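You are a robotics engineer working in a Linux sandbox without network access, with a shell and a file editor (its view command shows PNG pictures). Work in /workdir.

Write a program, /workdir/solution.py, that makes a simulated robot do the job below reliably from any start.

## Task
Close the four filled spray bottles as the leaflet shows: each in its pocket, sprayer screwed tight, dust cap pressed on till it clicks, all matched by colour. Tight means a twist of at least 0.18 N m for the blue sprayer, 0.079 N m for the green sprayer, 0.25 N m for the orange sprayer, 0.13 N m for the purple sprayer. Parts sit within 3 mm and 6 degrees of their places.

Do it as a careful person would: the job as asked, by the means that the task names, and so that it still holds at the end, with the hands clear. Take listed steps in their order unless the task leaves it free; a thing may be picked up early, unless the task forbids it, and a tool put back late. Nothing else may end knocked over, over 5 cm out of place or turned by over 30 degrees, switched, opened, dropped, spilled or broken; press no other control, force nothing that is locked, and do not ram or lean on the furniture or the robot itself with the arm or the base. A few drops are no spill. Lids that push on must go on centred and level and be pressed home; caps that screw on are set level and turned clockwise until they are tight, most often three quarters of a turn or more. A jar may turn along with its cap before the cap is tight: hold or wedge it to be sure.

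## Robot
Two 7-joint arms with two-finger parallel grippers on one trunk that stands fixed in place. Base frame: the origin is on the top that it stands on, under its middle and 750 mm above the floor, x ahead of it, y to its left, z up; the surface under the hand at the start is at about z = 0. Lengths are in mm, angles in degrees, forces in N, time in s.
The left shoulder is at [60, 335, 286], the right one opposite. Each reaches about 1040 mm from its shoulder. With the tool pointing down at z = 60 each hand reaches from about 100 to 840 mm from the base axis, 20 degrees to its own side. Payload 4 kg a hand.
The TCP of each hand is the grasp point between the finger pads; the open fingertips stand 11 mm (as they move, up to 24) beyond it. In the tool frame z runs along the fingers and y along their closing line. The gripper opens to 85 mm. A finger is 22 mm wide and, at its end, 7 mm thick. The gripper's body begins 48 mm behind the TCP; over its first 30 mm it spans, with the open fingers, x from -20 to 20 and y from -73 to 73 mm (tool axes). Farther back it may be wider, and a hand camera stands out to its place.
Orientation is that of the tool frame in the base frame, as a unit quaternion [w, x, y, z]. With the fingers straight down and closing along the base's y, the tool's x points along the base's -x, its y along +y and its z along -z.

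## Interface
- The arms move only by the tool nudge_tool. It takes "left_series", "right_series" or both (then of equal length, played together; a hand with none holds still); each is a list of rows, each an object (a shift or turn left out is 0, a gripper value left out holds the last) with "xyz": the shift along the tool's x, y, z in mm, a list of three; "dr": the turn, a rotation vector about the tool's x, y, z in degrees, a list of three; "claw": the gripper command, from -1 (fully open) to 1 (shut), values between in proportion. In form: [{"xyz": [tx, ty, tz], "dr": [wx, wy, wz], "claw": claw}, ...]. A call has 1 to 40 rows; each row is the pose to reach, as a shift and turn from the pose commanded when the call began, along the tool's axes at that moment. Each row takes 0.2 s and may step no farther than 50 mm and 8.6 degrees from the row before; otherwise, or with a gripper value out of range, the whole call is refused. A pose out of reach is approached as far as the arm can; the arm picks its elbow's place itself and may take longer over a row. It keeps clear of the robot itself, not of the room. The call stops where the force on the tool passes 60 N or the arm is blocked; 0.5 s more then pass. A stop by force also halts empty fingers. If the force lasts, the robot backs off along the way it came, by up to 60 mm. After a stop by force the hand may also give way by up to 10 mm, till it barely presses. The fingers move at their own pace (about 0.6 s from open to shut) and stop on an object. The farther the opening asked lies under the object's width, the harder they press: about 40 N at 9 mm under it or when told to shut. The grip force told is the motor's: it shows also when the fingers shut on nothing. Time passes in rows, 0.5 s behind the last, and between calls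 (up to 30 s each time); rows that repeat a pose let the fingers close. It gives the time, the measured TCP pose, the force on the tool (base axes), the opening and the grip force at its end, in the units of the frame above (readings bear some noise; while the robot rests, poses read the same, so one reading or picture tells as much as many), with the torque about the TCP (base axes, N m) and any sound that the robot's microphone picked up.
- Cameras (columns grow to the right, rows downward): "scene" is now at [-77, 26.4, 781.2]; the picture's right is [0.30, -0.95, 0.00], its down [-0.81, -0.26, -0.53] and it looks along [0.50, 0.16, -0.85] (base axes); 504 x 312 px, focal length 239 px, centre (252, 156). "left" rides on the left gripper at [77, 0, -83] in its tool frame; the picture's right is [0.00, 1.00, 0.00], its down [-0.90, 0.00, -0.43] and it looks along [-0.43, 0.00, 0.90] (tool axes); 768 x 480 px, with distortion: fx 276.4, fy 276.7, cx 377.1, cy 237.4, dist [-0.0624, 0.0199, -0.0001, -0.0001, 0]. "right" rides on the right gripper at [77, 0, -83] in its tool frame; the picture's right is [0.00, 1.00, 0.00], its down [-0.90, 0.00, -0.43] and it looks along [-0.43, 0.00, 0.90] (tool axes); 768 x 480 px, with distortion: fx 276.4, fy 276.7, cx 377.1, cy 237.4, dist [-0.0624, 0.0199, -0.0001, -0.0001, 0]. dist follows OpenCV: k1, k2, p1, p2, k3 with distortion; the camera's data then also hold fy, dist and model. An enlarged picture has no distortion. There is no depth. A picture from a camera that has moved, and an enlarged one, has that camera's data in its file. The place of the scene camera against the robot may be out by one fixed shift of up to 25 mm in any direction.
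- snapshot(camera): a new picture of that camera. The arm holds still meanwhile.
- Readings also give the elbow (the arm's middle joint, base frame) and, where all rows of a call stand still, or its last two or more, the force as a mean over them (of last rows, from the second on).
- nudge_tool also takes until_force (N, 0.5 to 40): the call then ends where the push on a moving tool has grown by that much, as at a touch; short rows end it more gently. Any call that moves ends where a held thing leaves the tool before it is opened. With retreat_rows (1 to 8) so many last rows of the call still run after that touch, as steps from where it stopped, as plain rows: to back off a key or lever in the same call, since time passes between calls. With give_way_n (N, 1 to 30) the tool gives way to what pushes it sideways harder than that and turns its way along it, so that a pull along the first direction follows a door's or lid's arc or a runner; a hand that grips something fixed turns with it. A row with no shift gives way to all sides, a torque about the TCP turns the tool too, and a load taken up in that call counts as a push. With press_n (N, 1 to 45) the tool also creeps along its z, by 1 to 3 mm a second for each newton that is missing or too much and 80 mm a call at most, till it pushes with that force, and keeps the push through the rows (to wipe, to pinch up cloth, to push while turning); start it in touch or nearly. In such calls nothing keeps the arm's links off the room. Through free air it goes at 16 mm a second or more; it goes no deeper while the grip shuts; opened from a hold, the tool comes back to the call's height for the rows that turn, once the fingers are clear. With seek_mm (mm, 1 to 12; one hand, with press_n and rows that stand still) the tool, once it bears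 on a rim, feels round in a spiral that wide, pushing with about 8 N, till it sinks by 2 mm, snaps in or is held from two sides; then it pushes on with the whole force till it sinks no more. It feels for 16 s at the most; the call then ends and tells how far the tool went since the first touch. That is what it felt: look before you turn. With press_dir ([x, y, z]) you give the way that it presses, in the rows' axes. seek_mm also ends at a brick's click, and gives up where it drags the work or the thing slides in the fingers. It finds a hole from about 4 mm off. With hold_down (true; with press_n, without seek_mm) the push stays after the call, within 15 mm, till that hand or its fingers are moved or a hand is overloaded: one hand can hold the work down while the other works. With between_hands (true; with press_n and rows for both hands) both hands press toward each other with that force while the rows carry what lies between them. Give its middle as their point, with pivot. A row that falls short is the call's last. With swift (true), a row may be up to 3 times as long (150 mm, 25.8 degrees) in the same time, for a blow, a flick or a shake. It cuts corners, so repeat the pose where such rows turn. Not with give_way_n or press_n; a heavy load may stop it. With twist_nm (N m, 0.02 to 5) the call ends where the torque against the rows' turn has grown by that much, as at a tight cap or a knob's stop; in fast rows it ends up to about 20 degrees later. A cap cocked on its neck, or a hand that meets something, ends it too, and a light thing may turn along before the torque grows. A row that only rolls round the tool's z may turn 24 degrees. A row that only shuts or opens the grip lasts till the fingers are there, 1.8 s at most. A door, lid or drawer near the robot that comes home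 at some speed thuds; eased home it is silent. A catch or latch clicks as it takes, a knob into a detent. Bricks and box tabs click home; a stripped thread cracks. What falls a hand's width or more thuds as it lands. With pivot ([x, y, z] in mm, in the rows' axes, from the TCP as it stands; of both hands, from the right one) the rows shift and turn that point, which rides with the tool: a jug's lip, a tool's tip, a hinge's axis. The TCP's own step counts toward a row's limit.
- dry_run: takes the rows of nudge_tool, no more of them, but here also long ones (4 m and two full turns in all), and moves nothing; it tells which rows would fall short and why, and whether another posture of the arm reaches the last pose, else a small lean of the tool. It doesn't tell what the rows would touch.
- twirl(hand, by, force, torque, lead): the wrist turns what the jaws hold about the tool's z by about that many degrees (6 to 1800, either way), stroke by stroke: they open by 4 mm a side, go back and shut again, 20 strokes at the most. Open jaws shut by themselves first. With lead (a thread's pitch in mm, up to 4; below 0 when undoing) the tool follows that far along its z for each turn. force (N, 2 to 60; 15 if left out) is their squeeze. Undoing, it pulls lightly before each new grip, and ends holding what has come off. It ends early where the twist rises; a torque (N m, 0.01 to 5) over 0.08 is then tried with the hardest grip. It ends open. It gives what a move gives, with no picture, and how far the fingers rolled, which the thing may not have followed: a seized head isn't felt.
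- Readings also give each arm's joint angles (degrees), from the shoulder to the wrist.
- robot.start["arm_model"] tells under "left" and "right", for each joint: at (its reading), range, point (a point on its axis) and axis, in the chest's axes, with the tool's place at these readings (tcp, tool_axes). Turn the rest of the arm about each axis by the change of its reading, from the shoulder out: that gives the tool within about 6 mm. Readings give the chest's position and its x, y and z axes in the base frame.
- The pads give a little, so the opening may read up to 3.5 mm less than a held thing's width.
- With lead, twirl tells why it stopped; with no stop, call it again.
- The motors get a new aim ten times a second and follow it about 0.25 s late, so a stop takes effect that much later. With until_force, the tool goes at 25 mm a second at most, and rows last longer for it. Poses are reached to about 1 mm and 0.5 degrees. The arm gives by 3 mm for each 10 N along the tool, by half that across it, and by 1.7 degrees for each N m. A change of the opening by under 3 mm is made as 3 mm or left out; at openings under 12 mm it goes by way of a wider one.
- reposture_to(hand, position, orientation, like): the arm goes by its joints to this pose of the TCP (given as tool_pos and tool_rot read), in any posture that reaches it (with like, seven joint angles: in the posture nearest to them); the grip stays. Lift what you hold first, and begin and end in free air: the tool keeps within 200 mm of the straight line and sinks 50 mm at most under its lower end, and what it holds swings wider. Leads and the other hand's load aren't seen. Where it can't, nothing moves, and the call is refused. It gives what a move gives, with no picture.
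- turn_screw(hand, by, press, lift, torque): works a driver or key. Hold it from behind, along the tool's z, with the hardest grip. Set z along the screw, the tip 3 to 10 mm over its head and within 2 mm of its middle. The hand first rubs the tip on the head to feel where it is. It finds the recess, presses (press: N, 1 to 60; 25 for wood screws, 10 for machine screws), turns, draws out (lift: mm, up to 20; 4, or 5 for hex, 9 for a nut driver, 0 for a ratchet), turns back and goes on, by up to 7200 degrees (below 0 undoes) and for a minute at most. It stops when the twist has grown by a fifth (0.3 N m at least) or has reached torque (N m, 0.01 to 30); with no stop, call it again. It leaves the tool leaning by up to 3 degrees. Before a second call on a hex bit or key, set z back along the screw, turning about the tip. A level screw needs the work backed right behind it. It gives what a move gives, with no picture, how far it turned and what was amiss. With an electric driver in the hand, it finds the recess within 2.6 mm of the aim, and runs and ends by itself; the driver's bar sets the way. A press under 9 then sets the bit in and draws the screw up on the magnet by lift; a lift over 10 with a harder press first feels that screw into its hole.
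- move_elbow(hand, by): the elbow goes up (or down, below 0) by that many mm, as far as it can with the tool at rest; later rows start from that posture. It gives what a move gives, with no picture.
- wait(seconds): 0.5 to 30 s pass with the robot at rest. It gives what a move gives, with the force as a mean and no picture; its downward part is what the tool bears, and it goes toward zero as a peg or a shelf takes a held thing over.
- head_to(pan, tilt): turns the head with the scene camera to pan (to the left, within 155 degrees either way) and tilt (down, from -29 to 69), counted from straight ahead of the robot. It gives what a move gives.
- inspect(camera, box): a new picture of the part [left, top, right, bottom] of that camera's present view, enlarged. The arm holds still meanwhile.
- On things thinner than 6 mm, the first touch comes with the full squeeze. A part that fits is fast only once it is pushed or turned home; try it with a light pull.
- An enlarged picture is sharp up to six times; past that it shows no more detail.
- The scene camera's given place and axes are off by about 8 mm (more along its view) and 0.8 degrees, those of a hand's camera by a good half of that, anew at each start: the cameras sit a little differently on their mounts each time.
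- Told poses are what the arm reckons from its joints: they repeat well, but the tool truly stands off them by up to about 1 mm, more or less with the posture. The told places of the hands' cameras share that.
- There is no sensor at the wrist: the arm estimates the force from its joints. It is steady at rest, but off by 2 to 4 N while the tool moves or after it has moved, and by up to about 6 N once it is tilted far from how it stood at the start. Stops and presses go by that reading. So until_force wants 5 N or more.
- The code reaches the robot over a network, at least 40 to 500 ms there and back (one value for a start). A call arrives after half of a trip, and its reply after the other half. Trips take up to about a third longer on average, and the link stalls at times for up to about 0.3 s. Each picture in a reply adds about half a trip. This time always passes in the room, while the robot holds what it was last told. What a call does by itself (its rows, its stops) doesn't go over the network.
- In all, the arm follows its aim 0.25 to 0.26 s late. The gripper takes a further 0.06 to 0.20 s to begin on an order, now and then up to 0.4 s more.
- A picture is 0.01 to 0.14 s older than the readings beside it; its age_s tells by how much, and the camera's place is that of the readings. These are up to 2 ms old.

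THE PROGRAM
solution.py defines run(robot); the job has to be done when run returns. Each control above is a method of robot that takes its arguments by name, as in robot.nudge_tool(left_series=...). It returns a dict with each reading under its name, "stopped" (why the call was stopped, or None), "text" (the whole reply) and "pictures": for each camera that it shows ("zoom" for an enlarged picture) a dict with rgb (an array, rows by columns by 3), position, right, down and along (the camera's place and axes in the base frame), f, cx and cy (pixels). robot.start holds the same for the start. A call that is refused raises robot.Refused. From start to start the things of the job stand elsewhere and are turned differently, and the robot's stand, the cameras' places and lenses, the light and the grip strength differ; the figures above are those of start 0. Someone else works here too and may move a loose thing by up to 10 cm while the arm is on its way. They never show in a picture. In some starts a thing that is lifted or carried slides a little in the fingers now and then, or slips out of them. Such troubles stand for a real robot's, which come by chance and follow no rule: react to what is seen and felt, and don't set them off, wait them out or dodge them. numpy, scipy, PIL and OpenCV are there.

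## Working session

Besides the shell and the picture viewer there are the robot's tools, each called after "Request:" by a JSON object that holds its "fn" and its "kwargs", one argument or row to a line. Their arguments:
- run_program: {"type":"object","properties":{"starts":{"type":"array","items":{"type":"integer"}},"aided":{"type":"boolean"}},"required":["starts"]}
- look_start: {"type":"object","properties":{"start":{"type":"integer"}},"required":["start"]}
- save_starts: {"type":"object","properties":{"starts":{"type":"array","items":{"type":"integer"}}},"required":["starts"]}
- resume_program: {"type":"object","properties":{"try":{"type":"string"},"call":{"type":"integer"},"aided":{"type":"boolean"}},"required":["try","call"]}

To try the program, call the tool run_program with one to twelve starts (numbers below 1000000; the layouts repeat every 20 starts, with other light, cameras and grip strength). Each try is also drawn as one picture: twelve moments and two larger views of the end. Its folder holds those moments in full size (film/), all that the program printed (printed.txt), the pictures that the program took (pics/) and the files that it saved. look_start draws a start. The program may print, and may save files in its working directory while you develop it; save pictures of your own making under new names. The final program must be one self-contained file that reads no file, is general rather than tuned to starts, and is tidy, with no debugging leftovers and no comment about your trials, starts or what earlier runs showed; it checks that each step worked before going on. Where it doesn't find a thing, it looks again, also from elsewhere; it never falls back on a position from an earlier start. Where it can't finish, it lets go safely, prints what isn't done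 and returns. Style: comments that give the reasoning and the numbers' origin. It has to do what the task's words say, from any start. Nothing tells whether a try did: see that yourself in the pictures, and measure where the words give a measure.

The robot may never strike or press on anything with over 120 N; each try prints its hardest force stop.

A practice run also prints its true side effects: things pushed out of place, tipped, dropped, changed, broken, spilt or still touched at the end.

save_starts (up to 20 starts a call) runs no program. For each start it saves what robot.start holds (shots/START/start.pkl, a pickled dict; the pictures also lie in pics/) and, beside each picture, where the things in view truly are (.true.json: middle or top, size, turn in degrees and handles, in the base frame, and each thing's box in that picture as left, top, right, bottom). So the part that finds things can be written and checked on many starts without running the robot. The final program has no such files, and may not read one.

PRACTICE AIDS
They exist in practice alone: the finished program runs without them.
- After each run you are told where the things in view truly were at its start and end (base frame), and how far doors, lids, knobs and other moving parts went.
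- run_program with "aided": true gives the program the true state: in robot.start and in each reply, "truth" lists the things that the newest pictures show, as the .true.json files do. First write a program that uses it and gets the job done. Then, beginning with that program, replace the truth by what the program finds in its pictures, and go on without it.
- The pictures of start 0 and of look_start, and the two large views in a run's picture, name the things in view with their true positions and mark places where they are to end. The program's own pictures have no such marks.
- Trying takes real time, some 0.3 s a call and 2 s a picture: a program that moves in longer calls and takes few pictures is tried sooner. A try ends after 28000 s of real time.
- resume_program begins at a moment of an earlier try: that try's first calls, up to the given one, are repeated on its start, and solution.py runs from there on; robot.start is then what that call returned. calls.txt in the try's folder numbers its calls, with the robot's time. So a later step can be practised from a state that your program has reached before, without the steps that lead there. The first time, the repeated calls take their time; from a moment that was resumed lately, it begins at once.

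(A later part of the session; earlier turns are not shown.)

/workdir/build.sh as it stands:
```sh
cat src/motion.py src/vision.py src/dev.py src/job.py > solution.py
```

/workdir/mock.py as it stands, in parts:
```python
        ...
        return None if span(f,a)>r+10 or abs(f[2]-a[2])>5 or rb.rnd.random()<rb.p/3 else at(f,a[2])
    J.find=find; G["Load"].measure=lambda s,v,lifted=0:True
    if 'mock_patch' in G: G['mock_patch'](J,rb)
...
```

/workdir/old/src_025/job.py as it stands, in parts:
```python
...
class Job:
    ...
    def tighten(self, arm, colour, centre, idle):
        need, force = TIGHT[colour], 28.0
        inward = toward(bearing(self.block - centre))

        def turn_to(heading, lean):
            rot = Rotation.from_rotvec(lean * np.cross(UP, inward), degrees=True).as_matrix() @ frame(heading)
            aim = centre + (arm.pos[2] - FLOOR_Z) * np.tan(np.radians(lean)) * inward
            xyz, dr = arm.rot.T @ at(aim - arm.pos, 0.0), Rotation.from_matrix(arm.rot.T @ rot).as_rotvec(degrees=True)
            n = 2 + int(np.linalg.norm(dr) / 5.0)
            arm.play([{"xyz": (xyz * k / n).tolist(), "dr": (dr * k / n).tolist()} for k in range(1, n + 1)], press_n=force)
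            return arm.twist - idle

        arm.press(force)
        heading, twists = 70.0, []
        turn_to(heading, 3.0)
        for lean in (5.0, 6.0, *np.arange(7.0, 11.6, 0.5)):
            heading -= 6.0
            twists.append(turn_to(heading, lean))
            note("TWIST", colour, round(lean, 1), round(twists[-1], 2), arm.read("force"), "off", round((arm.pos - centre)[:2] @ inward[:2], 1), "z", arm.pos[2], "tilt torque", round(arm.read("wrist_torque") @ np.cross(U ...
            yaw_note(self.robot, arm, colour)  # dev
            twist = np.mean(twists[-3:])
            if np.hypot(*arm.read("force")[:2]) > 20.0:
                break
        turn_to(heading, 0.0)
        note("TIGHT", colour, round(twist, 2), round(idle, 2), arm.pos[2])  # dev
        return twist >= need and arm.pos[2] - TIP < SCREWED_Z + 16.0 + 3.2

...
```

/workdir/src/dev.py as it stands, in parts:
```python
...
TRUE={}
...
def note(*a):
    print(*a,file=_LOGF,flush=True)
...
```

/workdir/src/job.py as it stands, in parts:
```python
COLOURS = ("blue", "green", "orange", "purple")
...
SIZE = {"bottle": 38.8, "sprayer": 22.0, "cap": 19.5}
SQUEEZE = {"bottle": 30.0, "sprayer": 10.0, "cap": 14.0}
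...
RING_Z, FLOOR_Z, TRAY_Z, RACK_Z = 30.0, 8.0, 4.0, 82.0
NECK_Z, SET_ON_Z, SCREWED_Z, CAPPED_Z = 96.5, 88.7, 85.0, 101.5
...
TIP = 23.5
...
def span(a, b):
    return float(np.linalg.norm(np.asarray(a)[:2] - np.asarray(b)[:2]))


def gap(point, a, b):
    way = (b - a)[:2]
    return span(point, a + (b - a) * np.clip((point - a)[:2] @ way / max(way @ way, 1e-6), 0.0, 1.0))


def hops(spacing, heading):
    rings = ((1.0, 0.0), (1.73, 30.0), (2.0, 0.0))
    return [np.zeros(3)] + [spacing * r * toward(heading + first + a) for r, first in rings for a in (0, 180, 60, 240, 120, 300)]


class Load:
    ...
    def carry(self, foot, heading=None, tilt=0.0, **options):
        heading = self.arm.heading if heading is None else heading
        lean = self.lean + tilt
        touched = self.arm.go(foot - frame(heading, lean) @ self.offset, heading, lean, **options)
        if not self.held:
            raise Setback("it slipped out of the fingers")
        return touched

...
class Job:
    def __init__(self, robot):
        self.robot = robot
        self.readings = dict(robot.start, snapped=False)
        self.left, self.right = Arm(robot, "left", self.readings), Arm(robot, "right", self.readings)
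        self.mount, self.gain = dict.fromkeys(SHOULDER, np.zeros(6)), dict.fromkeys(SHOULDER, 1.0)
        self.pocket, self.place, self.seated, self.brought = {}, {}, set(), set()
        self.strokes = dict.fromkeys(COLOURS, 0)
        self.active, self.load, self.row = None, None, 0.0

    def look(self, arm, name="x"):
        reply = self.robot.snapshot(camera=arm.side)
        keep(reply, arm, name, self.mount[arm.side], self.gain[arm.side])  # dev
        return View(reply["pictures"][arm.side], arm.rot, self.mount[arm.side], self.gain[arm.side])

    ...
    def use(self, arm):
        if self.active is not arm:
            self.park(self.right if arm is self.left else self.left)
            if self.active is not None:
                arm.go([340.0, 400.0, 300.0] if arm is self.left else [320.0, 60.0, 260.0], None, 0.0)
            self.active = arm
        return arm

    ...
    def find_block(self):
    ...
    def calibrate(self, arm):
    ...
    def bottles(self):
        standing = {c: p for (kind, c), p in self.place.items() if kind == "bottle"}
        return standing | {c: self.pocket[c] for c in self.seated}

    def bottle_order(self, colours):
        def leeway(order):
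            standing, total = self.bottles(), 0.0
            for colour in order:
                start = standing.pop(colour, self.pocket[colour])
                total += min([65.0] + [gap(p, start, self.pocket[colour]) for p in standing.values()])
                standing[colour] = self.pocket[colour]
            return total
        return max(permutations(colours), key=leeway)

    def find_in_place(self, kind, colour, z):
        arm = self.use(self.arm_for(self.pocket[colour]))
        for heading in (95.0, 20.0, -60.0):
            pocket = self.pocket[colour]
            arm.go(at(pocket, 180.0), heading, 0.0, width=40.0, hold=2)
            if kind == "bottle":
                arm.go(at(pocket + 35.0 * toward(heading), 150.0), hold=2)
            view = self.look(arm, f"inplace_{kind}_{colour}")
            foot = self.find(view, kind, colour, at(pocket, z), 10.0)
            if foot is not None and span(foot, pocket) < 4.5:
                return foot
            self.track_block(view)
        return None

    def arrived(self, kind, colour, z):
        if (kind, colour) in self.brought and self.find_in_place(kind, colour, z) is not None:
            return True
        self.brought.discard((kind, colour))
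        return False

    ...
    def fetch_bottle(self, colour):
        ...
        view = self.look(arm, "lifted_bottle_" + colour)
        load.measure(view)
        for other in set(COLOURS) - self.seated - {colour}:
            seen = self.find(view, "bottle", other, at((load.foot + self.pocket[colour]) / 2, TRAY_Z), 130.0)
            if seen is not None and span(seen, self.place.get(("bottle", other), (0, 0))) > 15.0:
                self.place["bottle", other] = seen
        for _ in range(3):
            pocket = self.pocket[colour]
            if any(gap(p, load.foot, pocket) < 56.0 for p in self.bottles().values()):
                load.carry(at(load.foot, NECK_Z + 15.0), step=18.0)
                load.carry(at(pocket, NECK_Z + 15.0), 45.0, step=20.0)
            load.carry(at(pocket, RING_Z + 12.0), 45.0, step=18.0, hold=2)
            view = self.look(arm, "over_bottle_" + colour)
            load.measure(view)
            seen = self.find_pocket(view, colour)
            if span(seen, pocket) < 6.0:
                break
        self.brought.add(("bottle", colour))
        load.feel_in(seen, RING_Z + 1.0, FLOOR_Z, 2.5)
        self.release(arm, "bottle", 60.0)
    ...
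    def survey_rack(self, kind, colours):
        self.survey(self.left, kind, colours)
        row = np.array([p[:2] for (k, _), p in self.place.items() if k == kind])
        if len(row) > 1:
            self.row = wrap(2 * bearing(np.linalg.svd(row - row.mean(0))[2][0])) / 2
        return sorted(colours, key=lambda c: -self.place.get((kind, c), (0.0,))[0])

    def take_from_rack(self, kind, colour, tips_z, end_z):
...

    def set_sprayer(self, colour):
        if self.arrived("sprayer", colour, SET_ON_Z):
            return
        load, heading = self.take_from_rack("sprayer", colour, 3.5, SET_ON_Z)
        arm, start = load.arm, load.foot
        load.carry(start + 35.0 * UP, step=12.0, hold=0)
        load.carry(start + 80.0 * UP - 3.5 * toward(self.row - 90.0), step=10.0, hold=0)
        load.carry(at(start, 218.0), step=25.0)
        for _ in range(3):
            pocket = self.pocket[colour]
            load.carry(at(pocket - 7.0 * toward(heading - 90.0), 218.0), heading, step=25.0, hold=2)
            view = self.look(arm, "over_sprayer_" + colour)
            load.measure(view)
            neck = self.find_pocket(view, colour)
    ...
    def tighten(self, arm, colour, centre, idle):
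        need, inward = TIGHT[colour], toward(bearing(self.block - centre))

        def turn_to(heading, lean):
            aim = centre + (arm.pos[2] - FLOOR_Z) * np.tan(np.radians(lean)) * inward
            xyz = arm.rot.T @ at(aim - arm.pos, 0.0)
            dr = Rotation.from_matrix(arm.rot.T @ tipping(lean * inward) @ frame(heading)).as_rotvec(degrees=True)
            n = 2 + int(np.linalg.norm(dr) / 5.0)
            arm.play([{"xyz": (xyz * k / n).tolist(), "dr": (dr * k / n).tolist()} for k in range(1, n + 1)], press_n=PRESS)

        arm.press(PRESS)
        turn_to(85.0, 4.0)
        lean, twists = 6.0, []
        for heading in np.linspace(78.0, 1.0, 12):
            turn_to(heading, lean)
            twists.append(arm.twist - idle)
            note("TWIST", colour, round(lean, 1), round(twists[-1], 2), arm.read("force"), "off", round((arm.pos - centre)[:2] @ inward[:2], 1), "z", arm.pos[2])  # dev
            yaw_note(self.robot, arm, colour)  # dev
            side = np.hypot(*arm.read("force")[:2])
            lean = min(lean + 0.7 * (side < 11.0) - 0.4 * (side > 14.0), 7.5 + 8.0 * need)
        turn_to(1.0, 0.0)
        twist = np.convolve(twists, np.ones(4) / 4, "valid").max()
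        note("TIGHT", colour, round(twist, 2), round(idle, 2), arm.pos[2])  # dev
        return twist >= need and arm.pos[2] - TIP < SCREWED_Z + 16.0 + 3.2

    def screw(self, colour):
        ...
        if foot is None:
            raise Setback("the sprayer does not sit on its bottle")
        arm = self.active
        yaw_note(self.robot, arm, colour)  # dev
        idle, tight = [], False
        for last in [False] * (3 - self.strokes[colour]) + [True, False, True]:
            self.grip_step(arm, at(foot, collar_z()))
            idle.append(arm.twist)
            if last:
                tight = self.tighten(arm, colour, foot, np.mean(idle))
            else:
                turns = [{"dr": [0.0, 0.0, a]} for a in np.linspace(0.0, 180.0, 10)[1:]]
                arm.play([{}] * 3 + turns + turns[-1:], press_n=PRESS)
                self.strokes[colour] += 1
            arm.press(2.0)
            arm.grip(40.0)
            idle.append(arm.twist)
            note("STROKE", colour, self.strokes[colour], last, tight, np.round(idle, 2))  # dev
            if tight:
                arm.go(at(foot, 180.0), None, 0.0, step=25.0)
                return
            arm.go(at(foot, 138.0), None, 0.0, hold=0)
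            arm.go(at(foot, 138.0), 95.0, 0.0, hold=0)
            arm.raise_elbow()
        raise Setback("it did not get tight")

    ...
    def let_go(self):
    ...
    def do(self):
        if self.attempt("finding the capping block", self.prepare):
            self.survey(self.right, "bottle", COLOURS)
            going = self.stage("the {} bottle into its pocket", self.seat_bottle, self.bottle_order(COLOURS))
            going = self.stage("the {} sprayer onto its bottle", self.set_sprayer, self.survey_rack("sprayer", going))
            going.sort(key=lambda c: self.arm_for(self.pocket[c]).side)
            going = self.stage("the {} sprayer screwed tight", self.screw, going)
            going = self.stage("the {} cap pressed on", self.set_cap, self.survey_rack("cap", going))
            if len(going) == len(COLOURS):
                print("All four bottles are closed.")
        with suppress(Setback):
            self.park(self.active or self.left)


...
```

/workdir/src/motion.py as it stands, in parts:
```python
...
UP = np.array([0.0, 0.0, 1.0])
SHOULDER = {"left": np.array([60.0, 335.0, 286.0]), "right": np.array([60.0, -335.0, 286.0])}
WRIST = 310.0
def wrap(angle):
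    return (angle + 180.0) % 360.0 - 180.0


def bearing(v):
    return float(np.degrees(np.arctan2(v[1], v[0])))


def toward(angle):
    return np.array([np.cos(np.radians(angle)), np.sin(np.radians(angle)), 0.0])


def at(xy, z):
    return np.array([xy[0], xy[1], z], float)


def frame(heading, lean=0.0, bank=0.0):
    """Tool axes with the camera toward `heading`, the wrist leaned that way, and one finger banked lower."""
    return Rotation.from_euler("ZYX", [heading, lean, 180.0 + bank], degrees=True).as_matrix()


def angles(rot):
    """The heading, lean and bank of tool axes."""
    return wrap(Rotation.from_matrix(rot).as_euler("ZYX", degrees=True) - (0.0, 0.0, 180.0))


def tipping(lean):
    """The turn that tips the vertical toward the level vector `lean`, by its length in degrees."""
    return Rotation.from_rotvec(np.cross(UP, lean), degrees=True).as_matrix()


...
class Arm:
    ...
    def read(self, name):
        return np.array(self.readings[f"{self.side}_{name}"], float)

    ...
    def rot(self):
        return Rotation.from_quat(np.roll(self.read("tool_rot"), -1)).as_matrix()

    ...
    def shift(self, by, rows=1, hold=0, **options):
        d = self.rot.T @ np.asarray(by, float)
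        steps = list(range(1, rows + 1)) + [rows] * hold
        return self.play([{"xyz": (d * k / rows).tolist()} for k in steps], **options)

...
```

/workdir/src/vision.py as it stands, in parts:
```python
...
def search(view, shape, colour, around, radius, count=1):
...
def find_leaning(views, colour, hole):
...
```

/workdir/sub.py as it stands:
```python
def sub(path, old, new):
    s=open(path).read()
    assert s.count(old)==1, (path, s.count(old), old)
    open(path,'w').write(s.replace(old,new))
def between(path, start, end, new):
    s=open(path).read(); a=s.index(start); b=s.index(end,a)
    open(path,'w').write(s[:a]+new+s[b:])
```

```bash
cd /workdir && cat > e1.py <<'E'
from sub import *
J='src/job.py'
sub(J,'''def hops(spacing, heading):''','''def route(start, end, standing):
    def clear(*points):
        return all(gap(p, a, b) > 56.0 for p in standing for a, b in zip(points, points[1:]))

    corners = (start + end) / 2 + np.mgrid[-90:91:15, -90:91:15, :1].reshape(3, -1).T
    return next((c for c in sorted(corners, key=lambda c: span(start, c) + span(c, end)) if clear(start, c, end)), None)


def hops(spacing, heading):''')
between(J,'''    def bottle_order(self, colours):''','''    def find_in_place(''','''    def bottle_order(self):
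        def way(order):
            standing, total = self.bottles(), 0.0
            for colour in order:
                start, end = standing.pop(colour, self.pocket[colour]), self.pocket[colour]
                corner = route(start, end, standing.values())
                total += 1000.0 if corner is None else span(start, corner) + span(corner, end)
                standing[colour] = end
            return total
        return min(permutations(COLOURS), key=way)

''')
sub(J,'self.bottle_order(COLOURS)','self.bottle_order()')
sub(J,'''            if any(gap(p, load.foot, pocket) < 56.0 for p in self.bottles().values()):
                load.carry(at(load.foot, NECK_Z + 15.0), step=18.0)
                load.carry(at(pocket, NECK_Z + 15.0), 45.0, step=20.0)
''','''            corner = route(load.foot, pocket, self.bottles().values())
            note("ROUTE", colour, load.foot, corner, pocket)  # dev
            if corner is None:
                load.carry(at(load.foot, NECK_Z + 15.0), step=18.0)
                load.carry(at(pocket, NECK_Z + 15.0), 45.0, step=20.0)
            elif gap(corner, load.foot, pocket) > 1.0:
                load.carry(at(corner, RING_Z + 12.0), (heading + 45.0) / 2, step=18.0, hold=0)
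''')
sub(J,'''        self.strokes = dict.fromkeys(COLOURS, 0)
''','''        self.strokes, self.first_grip, self.hole = dict.fromkeys(COLOURS, 0), {}, {}
''')
sub(J,'''            side = np.hypot(*arm.read("force")[:2])
''','''            twist = max(twist, sum(twists[-4:]) / 4)
            if twist > need + 0.2:
                break
            side = np.hypot(*arm.read("force")[:2])
''')
sub(J,'lean, twists = 6.0, []','lean, twists, twist = 6.0, [], 0.0')
sub(J,'''        turn_to(1.0, 0.0)
        twist = np.convolve(twists, np.ones(4) / 4, "valid").max()
''','''        turn_to(heading, 0.0)
''')
sub(J,'return twist >= need and arm.pos[2] - TIP < SCREWED_Z + 16.0 + 3.2','return twist >= need')
sub(J,'''            if last:
                tight = self.tighten(arm, colour, foot, np.mean(idle))
''','''            sunk = self.first_grip.setdefault(colour, arm.pos[2]) - arm.pos[2]
            if last:
                tight = self.tighten(arm, colour, foot, np.mean(idle)) and sunk > 2.0
''')
sub(J,'note("STROKE", colour, self.strokes[colour], last, tight,','note("STROKE", colour, self.strokes[colour], last, tight, round(sunk, 1),')
sub(J,'''    def set_sprayer(self, colour):
        if self.arrived("sprayer", colour, SET_ON_Z):
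            return
        load, heading = self.take_from_rack("sprayer", colour, 3.5, SET_ON_Z)
        arm, start = load.arm, load.foot
''','''    def stand_up(self, colour):
        arm, hole = self.use(self.left), self.hole[colour]
        out = bearing(hole - SHOULDER["left"])

        def strain(rot):
            heading, lean, bank = angles(rot)
            wrist = hole - (TIP + WRIST) * rot[:, 2]
            return max(np.degrees(np.arccos(-rot[2, 2])) / 35.0, lean / 25.0, abs(bank) / 12.0, abs(wrap(heading - out)) / 150.0,
                       1.0 + (250.0 - np.linalg.norm(wrist - SHOULDER["left"])) / 50.0, 1.0 + (wrist[1] - 540.0) / 100.0)

        def go(pos, rot, **options):
            heading, lean, bank = angles(rot)
            return arm.go(pos, out + wrap(heading - out), lean, bank, **options)

        for _ in range(4):
            views = []
            for offset, heading in (((45.0, -60.0, 158.0), -50.0), ((25.0, 0.0, 153.0), 0.0)):
                arm.go(hole + offset, heading, 0.0, width=85.0, hold=2)
                views.append(self.look(arm, "askew_" + colour))
            foot, lean, quality = find_leaning(views, colour, hole)
            note("ASKEW", colour, foot - hole, lean, round(quality, 2), TRUE.get(colour + " sprayer"))  # dev
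            if quality < 0.6:
                return
            if np.linalg.norm(lean) < 6.0:
                self.place["sprayer", colour] = at(foot, RACK_Z)
                return
            grips = [frame(h, l) for h in range(0, 360, 10) for l in range(-50, 51, 10)]
            for rest in (0.0, 0.25, 0.5, 0.75):
                grip = min(grips, key=lambda g: max(strain(tipping(lean) @ g), strain(tipping(rest * lean) @ g)))
                first, last = tipping(lean) @ grip, tipping(rest * lean) @ grip
                if max(strain(first), strain(last)) < 1.0:
                    break
            else:
                return
            tips = foot + 9.0 * tipping(lean)[:, 2] + 7.0 * first[:, 2]
            tips[2] = max(tips[2], RACK_Z + 1.5 + np.abs(first[2, :2]) @ (11.0, 24.0))
            pos = tips - TIP * first[:, 2]
            note("STANDUP", rest, angles(first), angles(last), strain(first), strain(last), tips - hole)  # dev
            go(pos - 40.0 * first[:, 2] + 40.0 * UP, first, width=36.0)
            go(pos - 40.0 * first[:, 2], first, hold=2)
            go(pos, first, step=8.0, until_force=6)
            if arm.grip(SQUEEZE["sprayer"]) > SQUEEZE["sprayer"] + 2.0:
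                over = hole + (2.0 + 11.0 * np.sin(np.radians(rest * np.linalg.norm(lean)))) * UP
                go(over + last @ first.T @ (arm.pos - foot), last, step=4.0, until_force=8)
            arm.grip(36.0)
            arm.shift(-45.0 * arm.rot[:, 2], rows=4)
            arm.shift(40.0 * UP, rows=2)

    def set_sprayer(self, colour):
        if self.arrived("sprayer", colour, SET_ON_Z):
            return
        if colour in self.hole:
            self.stand_up(colour)
        load, heading = self.take_from_rack("sprayer", colour, 3.5, SET_ON_Z)
        arm, start = load.arm, load.foot
        self.hole[colour] = load.origin
''')
E
python3 e1.py && cat > src/x_drop.py <<'E'

def run(robot):
    job = Job(robot)
    rnd = np.random.default_rng(int(abs(robot.start["left_tool_pos"][0]) * 1000 + abs(robot.start["right_tool_pos"][1]) * 10))
    job.find_block()
    arm = job.use(job.left)
    job.calibrate(arm)
    for colour in job.survey_rack("sprayer", COLOURS):
        for again in range(3):
            try:
                if ("sprayer", colour) not in job.place:
                    break
                load, heading = job.take_from_rack("sprayer", colour, 3.5, 90.0)
                job.hole[colour] = load.origin
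                start, h = load.foot, rnd.uniform(45, 72)
                load.carry(start + 35 * UP, step=18.0, hold=0)
                load.carry(start + h * UP - 3.5 * (h - 35) / 45 * toward(job.row - 90.0) + rnd.uniform(-1.5, 1.5, 3), tilt=rnd.uniform(-6, 6), step=18.0, hold=0)
                arm.grip(SIZE["sprayer"] + 3.0)
                job.load = None
                job.let_go()
                note("DROP", colour, round(h))
                job.stand_up(colour)
                note("RESULT", colour, ("sprayer", colour) in job.place)
            except Setback as why:
                note("SETBACK", colour, why)
                job.load = None
                with suppress(Setback):
                    job.let_go()
E
sh build.sh && cat >> mock.py <<'E'
E
sed -i "s/J.find=find;/J.find=find; G['find_leaning']=lambda v,c,h:(h,np.array([rb.rnd.choice([0,0,30]),0,0.]),0.9 if span(rb.obj['sprayer',c],h)<5 else 0.2);/" mock.py && python3 mock.py 3
```

```text
All four bottles are closed.
seed 0 t 739 calls 378 [8, 89, 102, 8, 89, 102, 8, 89, 102, 8, 89, 102]
Not done: the green bottle into its pocket (it is not to be seen in its place), nor the steps that follow on it.
Not done: the purple cap pressed on (the cap is not where it was), nor the steps that follow on it.
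Not done: the orange cap pressed on (the held thing left the tool), nor the steps that follow on it.
Not done: the blue cap pressed on (the held thing left the tool), nor the steps that follow on it.
seed 1 t 3120 calls 1328 [8, 89, 82, 8, 82, 82, 8, 89, 82, 8, 89, 82]
All four bottles are closed.
seed 2 t 1022 calls 494 [8, 89, 102, 8, 89, 102, 8, 89, 102, 8, 89, 102]
```

```bash
cd /workdir && cat > rt.py <<'E'
import re,glob,os,tempfile,time,numpy as np
src=open('/workdir/solution.py').read(); files=sorted(glob.glob('/workdir/runs/02[2-6]_*/log.txt')); os.chdir(tempfile.mkdtemp())
G={}; exec(src,G); globals().update({k:v for k,v in G.items() if not k.startswith('__')})
for f in files:
    t=open(f).read(); j=Job.__new__(Job); j.seated=set(); j.place={}; j.pocket={}
    for c in COLOURS:
        m=re.search(r'FIND bottle %s \[(.*?)\]'%c,t); r=re.search(r'RING %s \[(.*?)\]'%c,t)
        if m and r: j.place['bottle',c]=np.array(m.group(1).split(),float); j.pocket[c]=np.array(r.group(1).split(),float)
    if len(j.pocket)<4: continue
    t0=time.time(); o=j.bottle_order(); dt=time.time()-t0; s=j.bottles(); out=[]
    for c in o:
        a=s.pop(c); k=route(a,j.pocket[c],s.values()); out.append(c+(' HIGH' if k is None else ' %.0f'%gap(k,a,j.pocket[c]))); s[c]=j.pocket[c]
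    print(f[14:25],out,round(dt,1))
E
python3 rt.py; cat src/motion.py src/vision.py src/dev.py src/job.py src/x_drop.py > solution.py
```

```text
022_start0/ ['blue 0', 'green 0', 'orange 0', 'purple 0'] 0.5
022_start14 ['blue 0', 'green 0', 'orange 0', 'purple 0'] 0.7
022_start15 ['blue 0', 'green 0', 'orange 0', 'purple 0'] 0.4
022_start16 ['blue 0', 'orange 0', 'green 0', 'purple 11'] 0.4
022_start17 ['blue 0', 'orange 0', 'green 0', 'purple 9'] 0.5
022_start19 ['blue 0', 'green 0', 'orange 0', 'purple 0'] 0.5
022_start27 ['blue 0', 'green 0', 'orange 0', 'purple 0'] 0.5
022_start3/ ['blue 0', 'green 0', 'orange 0', 'purple 0'] 0.4
022_start33 ['blue 0', 'green 0', 'orange 0', 'purple 2'] 0.5
022_start38 ['blue 0', 'green 0', 'orange 0', 'purple 0'] 0.4
022_start8/ ['blue 0', 'green 0', 'orange 0', 'purple 1'] 0.4
024_start40 ['blue 0', 'green 0', 'orange 0', 'purple 0'] 0.4
024_start41 ['blue 0', 'green 0', 'orange 0', 'purple 0'] 0.4
024_start42 ['blue 0', 'orange 0', 'green 0', 'purple 10'] 0.5
024_start44 ['blue 0', 'orange 0', 'green 0', 'purple 11'] 0.4
024_start46 ['blue 0', 'orange 0', 'green 0', 'purple 10'] 0.4
024_start49 ['blue 0', 'orange 0', 'green 0', 'purple 11'] 0.4
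024_start50 ['blue 0', 'green 0', 'orange 0', 'purple 0'] 0.4
024_start51 ['blue 0', 'orange 0', 'green 0', 'purple 2'] 0.4
024_start52 ['blue 0', 'green 0', 'orange 0', 'purple 0'] 0.5
024_start55 ['blue 0', 'green 0', 'orange 0', 'purple 0'] 0.5
024_start57 ['blue 0', 'orange 0', 'green 0', 'purple 8'] 0.9
024_start58 ['blue 0', 'green 0', 'orange 0', 'purple 0'] 0.8
025_start60 ['blue 0', 'green 0', 'orange 0', 'purple 0'] 0.8
025_start61 ['blue 0', 'green 0', 'orange 0', 'purple 0'] 0.7
025_start63 ['blue 0', 'green 0', 'orange 0', 'purple 0'] 0.6
025_start65 ['blue 0', 'green 0', 'orange 0', 'purple 0'] 0.4
025_start67 ['blue 0', 'green 0', 'orange 0', 'purple 0'] 0.4
025_start69 ['blue 0', 'orange 0', 'green 0', 'purple 11'] 0.6
025_start73 ['blue 0', 'green 0', 'orange 0', 'purple 1'] 0.7
025_start78 ['blue 0', 'green 0', 'orange 0', 'purple 0'] 0.5
026_start82 ['blue 0', 'orange 0', 'green 0', 'purple 10'] 0.4
026_start84 ['blue 0', 'orange 0', 'green 0', 'purple 11'] 0.4
026_start86 ['blue 0', 'orange 0', 'green 0', 'purple 10'] 0.5
026_start88 ['blue 0', 'green 0', 'orange 0', 'purple 2'] 0.5
026_start89 ['blue 0', 'orange 0', 'green 0', 'purple 11'] 0.5
026_start90 ['blue 0', 'green 0', 'orange 0', 'purple 0'] 0.4
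026_start98 ['blue 0', 'green 0', 'orange 0', 'purple 0'] 0.4
```

Request:
{"fn": "run_program", "kwargs": {
  "starts": [4,2,9,11],
  "aided": true
}}

```text
start 4: the program ran to its end; ended at 351 s after 233 calls; force stops 0; side effects: none; picture: runs/027_start4/film.png
truly, at the start (base frame, mm): fresh cleaner bottle middle [286.0, 115.0, 48.0], turned 3.0 degrees; mint cleaner bottle middle [384.0, 121.0, 48.0], turned 43.0 degrees; orange cleaner bottle middle [290.0, 55.0, 48.0], turned 83.0 degrees; lavender cleaner bottle middle [387.0, 61.0, 48.0], turned 123.0 degrees; blue sprayer middle [259.0, 459.0, 57.0], turned -84.0 degrees; blue dust cap middle [204.0, 504.0, 96.0], turned 6.0 degrees; green sprayer middle [358.0, 469.0, 57.0], turned -84.0 degrees; green dust cap middle [254.0, 509.0, 96.0], turned 6.0 degrees; orange sprayer middle [209.0, 454.0, 57.0], turned -84.0 degrees; orange dust cap middle [304.0, 514.0, 96.0], turned 6.0 degrees; purple sprayer middle [309.0, 464.0, 57.0], turned -84.0 degrees; purple dust cap middle [354.0, 519.0, 96.0], turned 6.0 degrees; green sprayer button middle [358.0, 469.0, 114.0], slid to -0.0 (shut 0.0, open 6.0); purple sprayer button middle [309.0, 464.0, 114.0], slid to -0.0 (shut 0.0, open 6.0); blue sprayer button middle [259.0, 459.0, 114.0], slid to -0.0 (shut 0.0, open 6.0); orange sprayer button middle [209.0, 454.0, 114.0], slid to -0.0 (shut 0.0, open 6.0)
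truly, at the end (base frame, mm): fresh cleaner bottle middle [286.0, 115.0, 48.0], turned 3.0 degrees; mint cleaner bottle middle [384.0, 121.0, 48.0], turned 43.0 degrees; orange cleaner bottle middle [290.0, 55.0, 48.0], turned 83.0 degrees; lavender cleaner bottle middle [387.0, 61.0, 48.0], turned 123.0 degrees; blue sprayer middle [259.0, 456.0, 57.0], turned -86.0 degrees; blue dust cap middle [206.0, 503.0, 96.0], turned 5.0 degrees; green sprayer middle [359.0, 466.0, 57.0], turned -83.0 degrees; green dust cap middle [255.0, 508.0, 96.0], turned 5.0 degrees; orange sprayer middle [210.0, 454.0, 57.0], turned -85.0 degrees; orange dust cap middle [305.0, 512.0, 96.0], turned 5.0 degrees; purple sprayer middle [312.0, 459.0, 80.0], turned -96.0 degrees; orange sprayer button middle [210.0, 454.0, 114.0], slid to -0.0 (shut 0.0, open 6.0); blue sprayer button middle [259.0, 456.0, 114.0], slid to -0.0 (shut 0.0, open 6.0); purple sprayer button middle [268.0, 485.0, 106.0], slid to -0.0 (shut 0.0, open 6.0); sprayer rack middle [283.0, 485.0, 43.0], turned -85.0 degrees; dust cap middle [345.0, -198.0, 112.0], turned 40.0 degrees
truly, parts that move: green sprayer button slides from 0 (shut) to 6 (open) mm: -0 at the start, -0 to -0 on the way, -0 at the end; purple sprayer button slides from 0 (shut) to 6 (open) mm: -0 at the start, -0 to -0 on the way, -0 at the end; blue sprayer button slides from 0 (shut) to 6 (open) mm: -0 at the start, -0 to 0.4 on the way, -0 at the end; orange sprayer button slides from 0 (shut) to 6 (open) mm: -0 at the start, -0 to -0 on the way, -0 at the end; black spray button slides from 0 (shut) to 6 (open) mm: -0 at the start, -0 to -0 on the way, -0 at the end; white spray button slides from 0 (shut) to 6 (open) mm: -0 at the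 start, -0 to -0 on the way, -0 at the end
solution.py:807: RuntimeWarning: invalid value encountered in arccos
  return max(np.degrees(np.arccos(-rot[2, 2])) / 35.0, lean / 25.0, abs(bank) / 12.0, abs(wrap(heading - out)) / 150.0,

start 2: the program ran to its end; ended at 558 s after 332 calls; force stops 0; side effects: none; picture: runs/027_start2/film.png
truly, at the start (base frame, mm): fresh cleaner bottle middle [330.0, 56.0, 48.0], turned 12.0 degrees; mint cleaner bottle middle [425.0, 76.0, 48.0], turned 52.0 degrees; orange cleaner bottle middle [342.0, -3.0, 48.0], turned 92.0 degrees; lavender cleaner bottle middle [437.0, 17.0, 48.0], turned 132.0 degrees; blue sprayer middle [315.0, 388.0, 57.0], turned -83.0 degrees; blue dust cap middle [260.0, 432.0, 96.0], turned 7.0 degrees; green sprayer middle [415.0, 400.0, 57.0], turned -83.0 degrees; green dust cap middle [309.0, 438.0, 96.0], turned 7.0 degrees; orange sprayer middle [266.0, 382.0, 57.0], turned -83.0 degrees; orange dust cap middle [359.0, 444.0, 96.0], turned 7.0 degrees; purple sprayer middle [365.0, 394.0, 57.0], turned -83.0 degrees; purple dust cap middle [409.0, 450.0, 96.0], turned 7.0 degrees; purple sprayer button middle [365.0, 394.0, 114.0], slid to -0.0 (shut 0.0, open 6.0); filled bottle tray middle [383.0, 37.0, 6.0], turned -78.0 degrees; green sprayer button middle [415.0, 400.0, 114.0], slid to -0.0 (shut 0.0, open 6.0); blue sprayer button middle [315.0, 388.0, 114.0], slid to -0.0 (shut 0.0, open 6.0)
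truly, at the end (base frame, mm): fresh cleaner bottle middle [330.0, 56.0, 48.0], turned 12.0 degrees; mint cleaner bottle middle [425.0, 76.0, 48.0], turned 52.0 degrees; orange cleaner bottle middle [342.0, -3.0, 48.0], turned 92.0 degrees; lavender cleaner bottle middle [437.0, 17.0, 48.0], turned 132.0 degrees; blue sprayer middle [320.0, 381.0, 57.0], turned -60.0 degrees; blue dust cap middle [261.0, 429.0, 96.0], turned 8.0 degrees; green sprayer middle [421.0, 397.0, 57.0], turned -74.0 degrees; green dust cap middle [311.0, 435.0, 96.0], turned 8.0 degrees; orange sprayer middle [264.0, 381.0, 57.0], turned -90.0 degrees; orange dust cap middle [360.0, 442.0, 96.0], turned 8.0 degrees; purple sprayer middle [355.0, 401.0, 61.0], turned -100.0 degrees; purple dust cap middle [409.0, 448.0, 96.0], turned 8.0 degrees; orange sprayer button middle [264.0, 381.0, 114.0], slid to -0.0 (shut 0.0, open 6.0); blue sprayer button middle [320.0, 381.0, 114.0], slid to -0.0 (shut 0.0, open 6.0); purple sprayer button middle [375.0, 386.0, 112.0], slid to -0.0 (shut 0.0, open 6.0); green sprayer button middle [421.0, 397.0, 114.0], slid to -0.0 (shut 0.0, open 6.0)
truly, parts that move: purple sprayer button slides from 0 (shut) to 6 (open) mm: -0 at the start, -0 to -0 on the way, -0 at the end; green sprayer button slides from 0 (shut) to 6 (open) mm: -0 at the start, -0 to -0 on the way, -0 at the end; blue sprayer button slides from 0 (shut) to 6 (open) mm: -0 at the start, -0 to -0 on the way, -0 at the end; orange sprayer button slides from 0 (shut) to 6 (open) mm: -0 at the start, -0 to -0 on the way, -0 at the end; black spray button slides from 0 (shut) to 6 (open) mm: -0 at the start, -0 to -0 on the way, -0 at the end
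solution.py:807: RuntimeWarning: invalid value encountered in arccos
  return max(np.degrees(np.arccos(-rot[2, 2])) / 35.0, lean / 25.0, abs(bank) / 12.0, abs(wrap(heading - out)) / 150.0,

start 9: the program ran to its end; ended at 341 s after 237 calls; force stops 0; side effects: none; picture: runs/027_start9/film.png
truly, at the start (base frame, mm): fresh cleaner bottle middle [330.0, 113.0, 48.0], turned 6.0 degrees; mint cleaner bottle middle [427.0, 124.0, 48.0], turned 46.0 degrees; orange cleaner bottle middle [337.0, 53.0, 48.0], turned 86.0 degrees; lavender cleaner bottle middle [434.0, 64.0, 48.0], turned 126.0 degrees; blue sprayer middle [297.0, 451.0, 57.0], turned -97.0 degrees; green sprayer middle [396.0, 438.0, 57.0], turned -97.0 degrees; orange sprayer middle [247.0, 457.0, 57.0], turned -97.0 degrees; orange dust cap middle [353.0, 494.0, 96.0], turned -7.0 degrees; purple sprayer middle [346.0, 444.0, 57.0], turned -97.0 degrees; purple dust cap middle [402.0, 487.0, 96.0], turned -7.0 degrees; green sprayer button middle [396.0, 438.0, 114.0], slid to -0.0 (shut 0.0, open 6.0); purple sprayer button middle [346.0, 444.0, 114.0], slid to -0.0 (shut 0.0, open 6.0); dust cap middle [395.0, -198.0, 112.0], turned 40.0 degrees; black spray button middle [395.0, -198.0, 113.0], slid to -0.0 (shut 0.0, open 6.0); filled bottle tray middle [382.0, 89.0, 6.0], turned -84.0 degrees; sprayer rack middle [325.0, 472.0, 43.0], turned -97.0 degrees
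truly, at the end (base frame, mm): fresh cleaner bottle middle [330.0, 113.0, 48.0], turned 6.0 degrees; mint cleaner bottle middle [427.0, 124.0, 48.0], turned 46.0 degrees; orange cleaner bottle middle [337.0, 53.0, 48.0], turned 86.0 degrees; lavender cleaner bottle middle [434.0, 64.0, 48.0], turned 126.0 degrees; blue sprayer middle [290.0, 454.0, 57.0], turned -63.0 degrees; blue dust cap middle [251.0, 507.0, 96.0], turned -8.0 degrees; green sprayer middle [396.0, 435.0, 57.0], turned -115.0 degrees; green dust cap middle [301.0, 500.0, 96.0], turned -8.0 degrees; orange sprayer middle [248.0, 458.0, 79.0], turned -98.0 degrees; orange dust cap middle [350.0, 493.0, 96.0], turned -8.0 degrees; purple sprayer middle [342.0, 442.0, 57.0], turned -107.0 degrees; purple dust cap middle [399.0, 487.0, 96.0], turned -8.0 degrees; blue sprayer button middle [290.0, 454.0, 114.0], slid to -0.0 (shut 0.0, open 6.0); purple sprayer button middle [342.0, 442.0, 114.0], slid to -0.0 (shut 0.0, open 6.0); orange sprayer button middle [200.0, 465.0, 107.0], slid to -0.0 (shut 0.0, open 6.0); green sprayer button middle [396.0, 435.0, 114.0], slid to -0.0 (shut 0.0, open 6.0)
truly, parts that move: green sprayer button slides from 0 (shut) to 6 (open) mm: -0 at the start, -0 to -0 on the way, -0 at the end; purple sprayer button slides from 0 (shut) to 6 (open) mm: -0 at the start, -0 to -0 on the way, -0 at the end; black spray button slides from 0 (shut) to 6 (open) mm: -0 at the start, -0 to -0 on the way, -0 at the end; white spray button slides from 0 (shut) to 6 (open) mm: -0 at the start, -0 to -0 on the way, -0 at the end; orange sprayer button slides from 0 (shut) to 6 (open) mm: -0 at the start, -0 to -0 on the way, -0 at the end; blue sprayer button slides from 0 (shut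) to 6 (open) mm: -0 at the start, -0 to -0 on the way, -0 at the end
solution.py:807: RuntimeWarning: invalid value encountered in arccos
  return max(np.degrees(np.arccos(-rot[2, 2])) / 35.0, lean / 25.0, abs(bank) / 12.0, abs(wrap(heading - out)) / 150.0,

start 11: the program ran to its end; ended at 666 s after 366 calls; force stops 0; side effects: none; picture: runs/027_start11/film.png
truly, at the start (base frame, mm): fresh cleaner bottle middle [327.0, 66.0, 48.0], turned 2.0 degrees; mint cleaner bottle middle [424.0, 70.0, 48.0], turned 42.0 degrees; orange cleaner bottle middle [329.0, 6.0, 48.0], turned 82.0 degrees; lavender cleaner bottle middle [426.0, 10.0, 48.0], turned 122.0 degrees; blue sprayer middle [281.0, 374.0, 57.0], turned -86.0 degrees; blue dust cap middle [227.0, 420.0, 96.0], turned 4.0 degrees; green sprayer middle [380.0, 382.0, 57.0], turned -86.0 degrees; green dust cap middle [277.0, 424.0, 96.0], turned 4.0 degrees; orange sprayer middle [231.0, 370.0, 57.0], turned -86.0 degrees; orange dust cap middle [327.0, 428.0, 96.0], turned 4.0 degrees; purple sprayer middle [330.0, 378.0, 57.0], turned -86.0 degrees; purple dust cap middle [376.0, 432.0, 96.0], turned 4.0 degrees; filled bottle tray middle [376.0, 38.0, 6.0], turned -88.0 degrees; green sprayer button middle [380.0, 382.0, 114.0], slid to -0.0 (shut 0.0, open 6.0); purple sprayer button middle [330.0, 378.0, 114.0], slid to -0.0 (shut 0.0, open 6.0); blue sprayer button middle [281.0, 374.0, 114.0], slid to -0.0 (shut 0.0, open 6.0)
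truly, at the end (base frame, mm): fresh cleaner bottle middle [327.0, 66.0, 48.0], turned 2.0 degrees; mint cleaner bottle middle [424.0, 70.0, 48.0], turned 42.0 degrees; orange cleaner bottle middle [329.0, 6.0, 48.0], turned 82.0 degrees; lavender cleaner bottle middle [426.0, 10.0, 48.0], turned 122.0 degrees; blue sprayer middle [294.0, 382.0, 61.0], turned -16.0 degrees; blue dust cap middle [231.0, 418.0, 96.0], turned 4.0 degrees; green sprayer middle [380.0, 379.0, 57.0], turned -76.0 degrees; green dust cap middle [280.0, 421.0, 96.0], turned 4.0 degrees; orange sprayer middle [233.0, 365.0, 57.0], turned -96.0 degrees; orange dust cap middle [329.0, 425.0, 96.0], turned 4.0 degrees; purple sprayer middle [336.0, 377.0, 57.0], turned -60.0 degrees; purple dust cap middle [379.0, 429.0, 96.0], turned 5.0 degrees; orange sprayer button middle [233.0, 365.0, 114.0], slid to -0.0 (shut 0.0, open 6.0); blue sprayer button middle [277.0, 363.0, 112.0], slid to -0.0 (shut 0.0, open 6.0); purple sprayer button middle [336.0, 377.0, 114.0], slid to -0.0 (shut 0.0, open 6.0); green sprayer button middle [380.0, 379.0, 114.0], slid to -0.0 (shut 0.0, open 6.0)
truly, parts that move: green sprayer button slides from 0 (shut) to 6 (open) mm: -0 at the start, -0 to -0 on the way, -0 at the end; purple sprayer button slides from 0 (shut) to 6 (open) mm: -0 at the start, -0 to -0 on the way, -0 at the end; blue sprayer button slides from 0 (shut) to 6 (open) mm: -0 at the start, -0 to -0 on the way, -0 at the end; orange sprayer button slides from 0 (shut) to 6 (open) mm: -0 at the start, -0 to -0 on the way, -0 at the end; black spray button slides from 0 (shut) to 6 (open) mm: -0 at the start, -0 to -0 on the way, -0 at the end
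solution.py:807: RuntimeWarning: invalid value encountered in arccos
  return max(np.degrees(np.arccos(-rot[2, 2])) / 35.0, lean / 25.0, abs(bank) / 12.0, abs(wrap(heading - out)) / 150.0,
```

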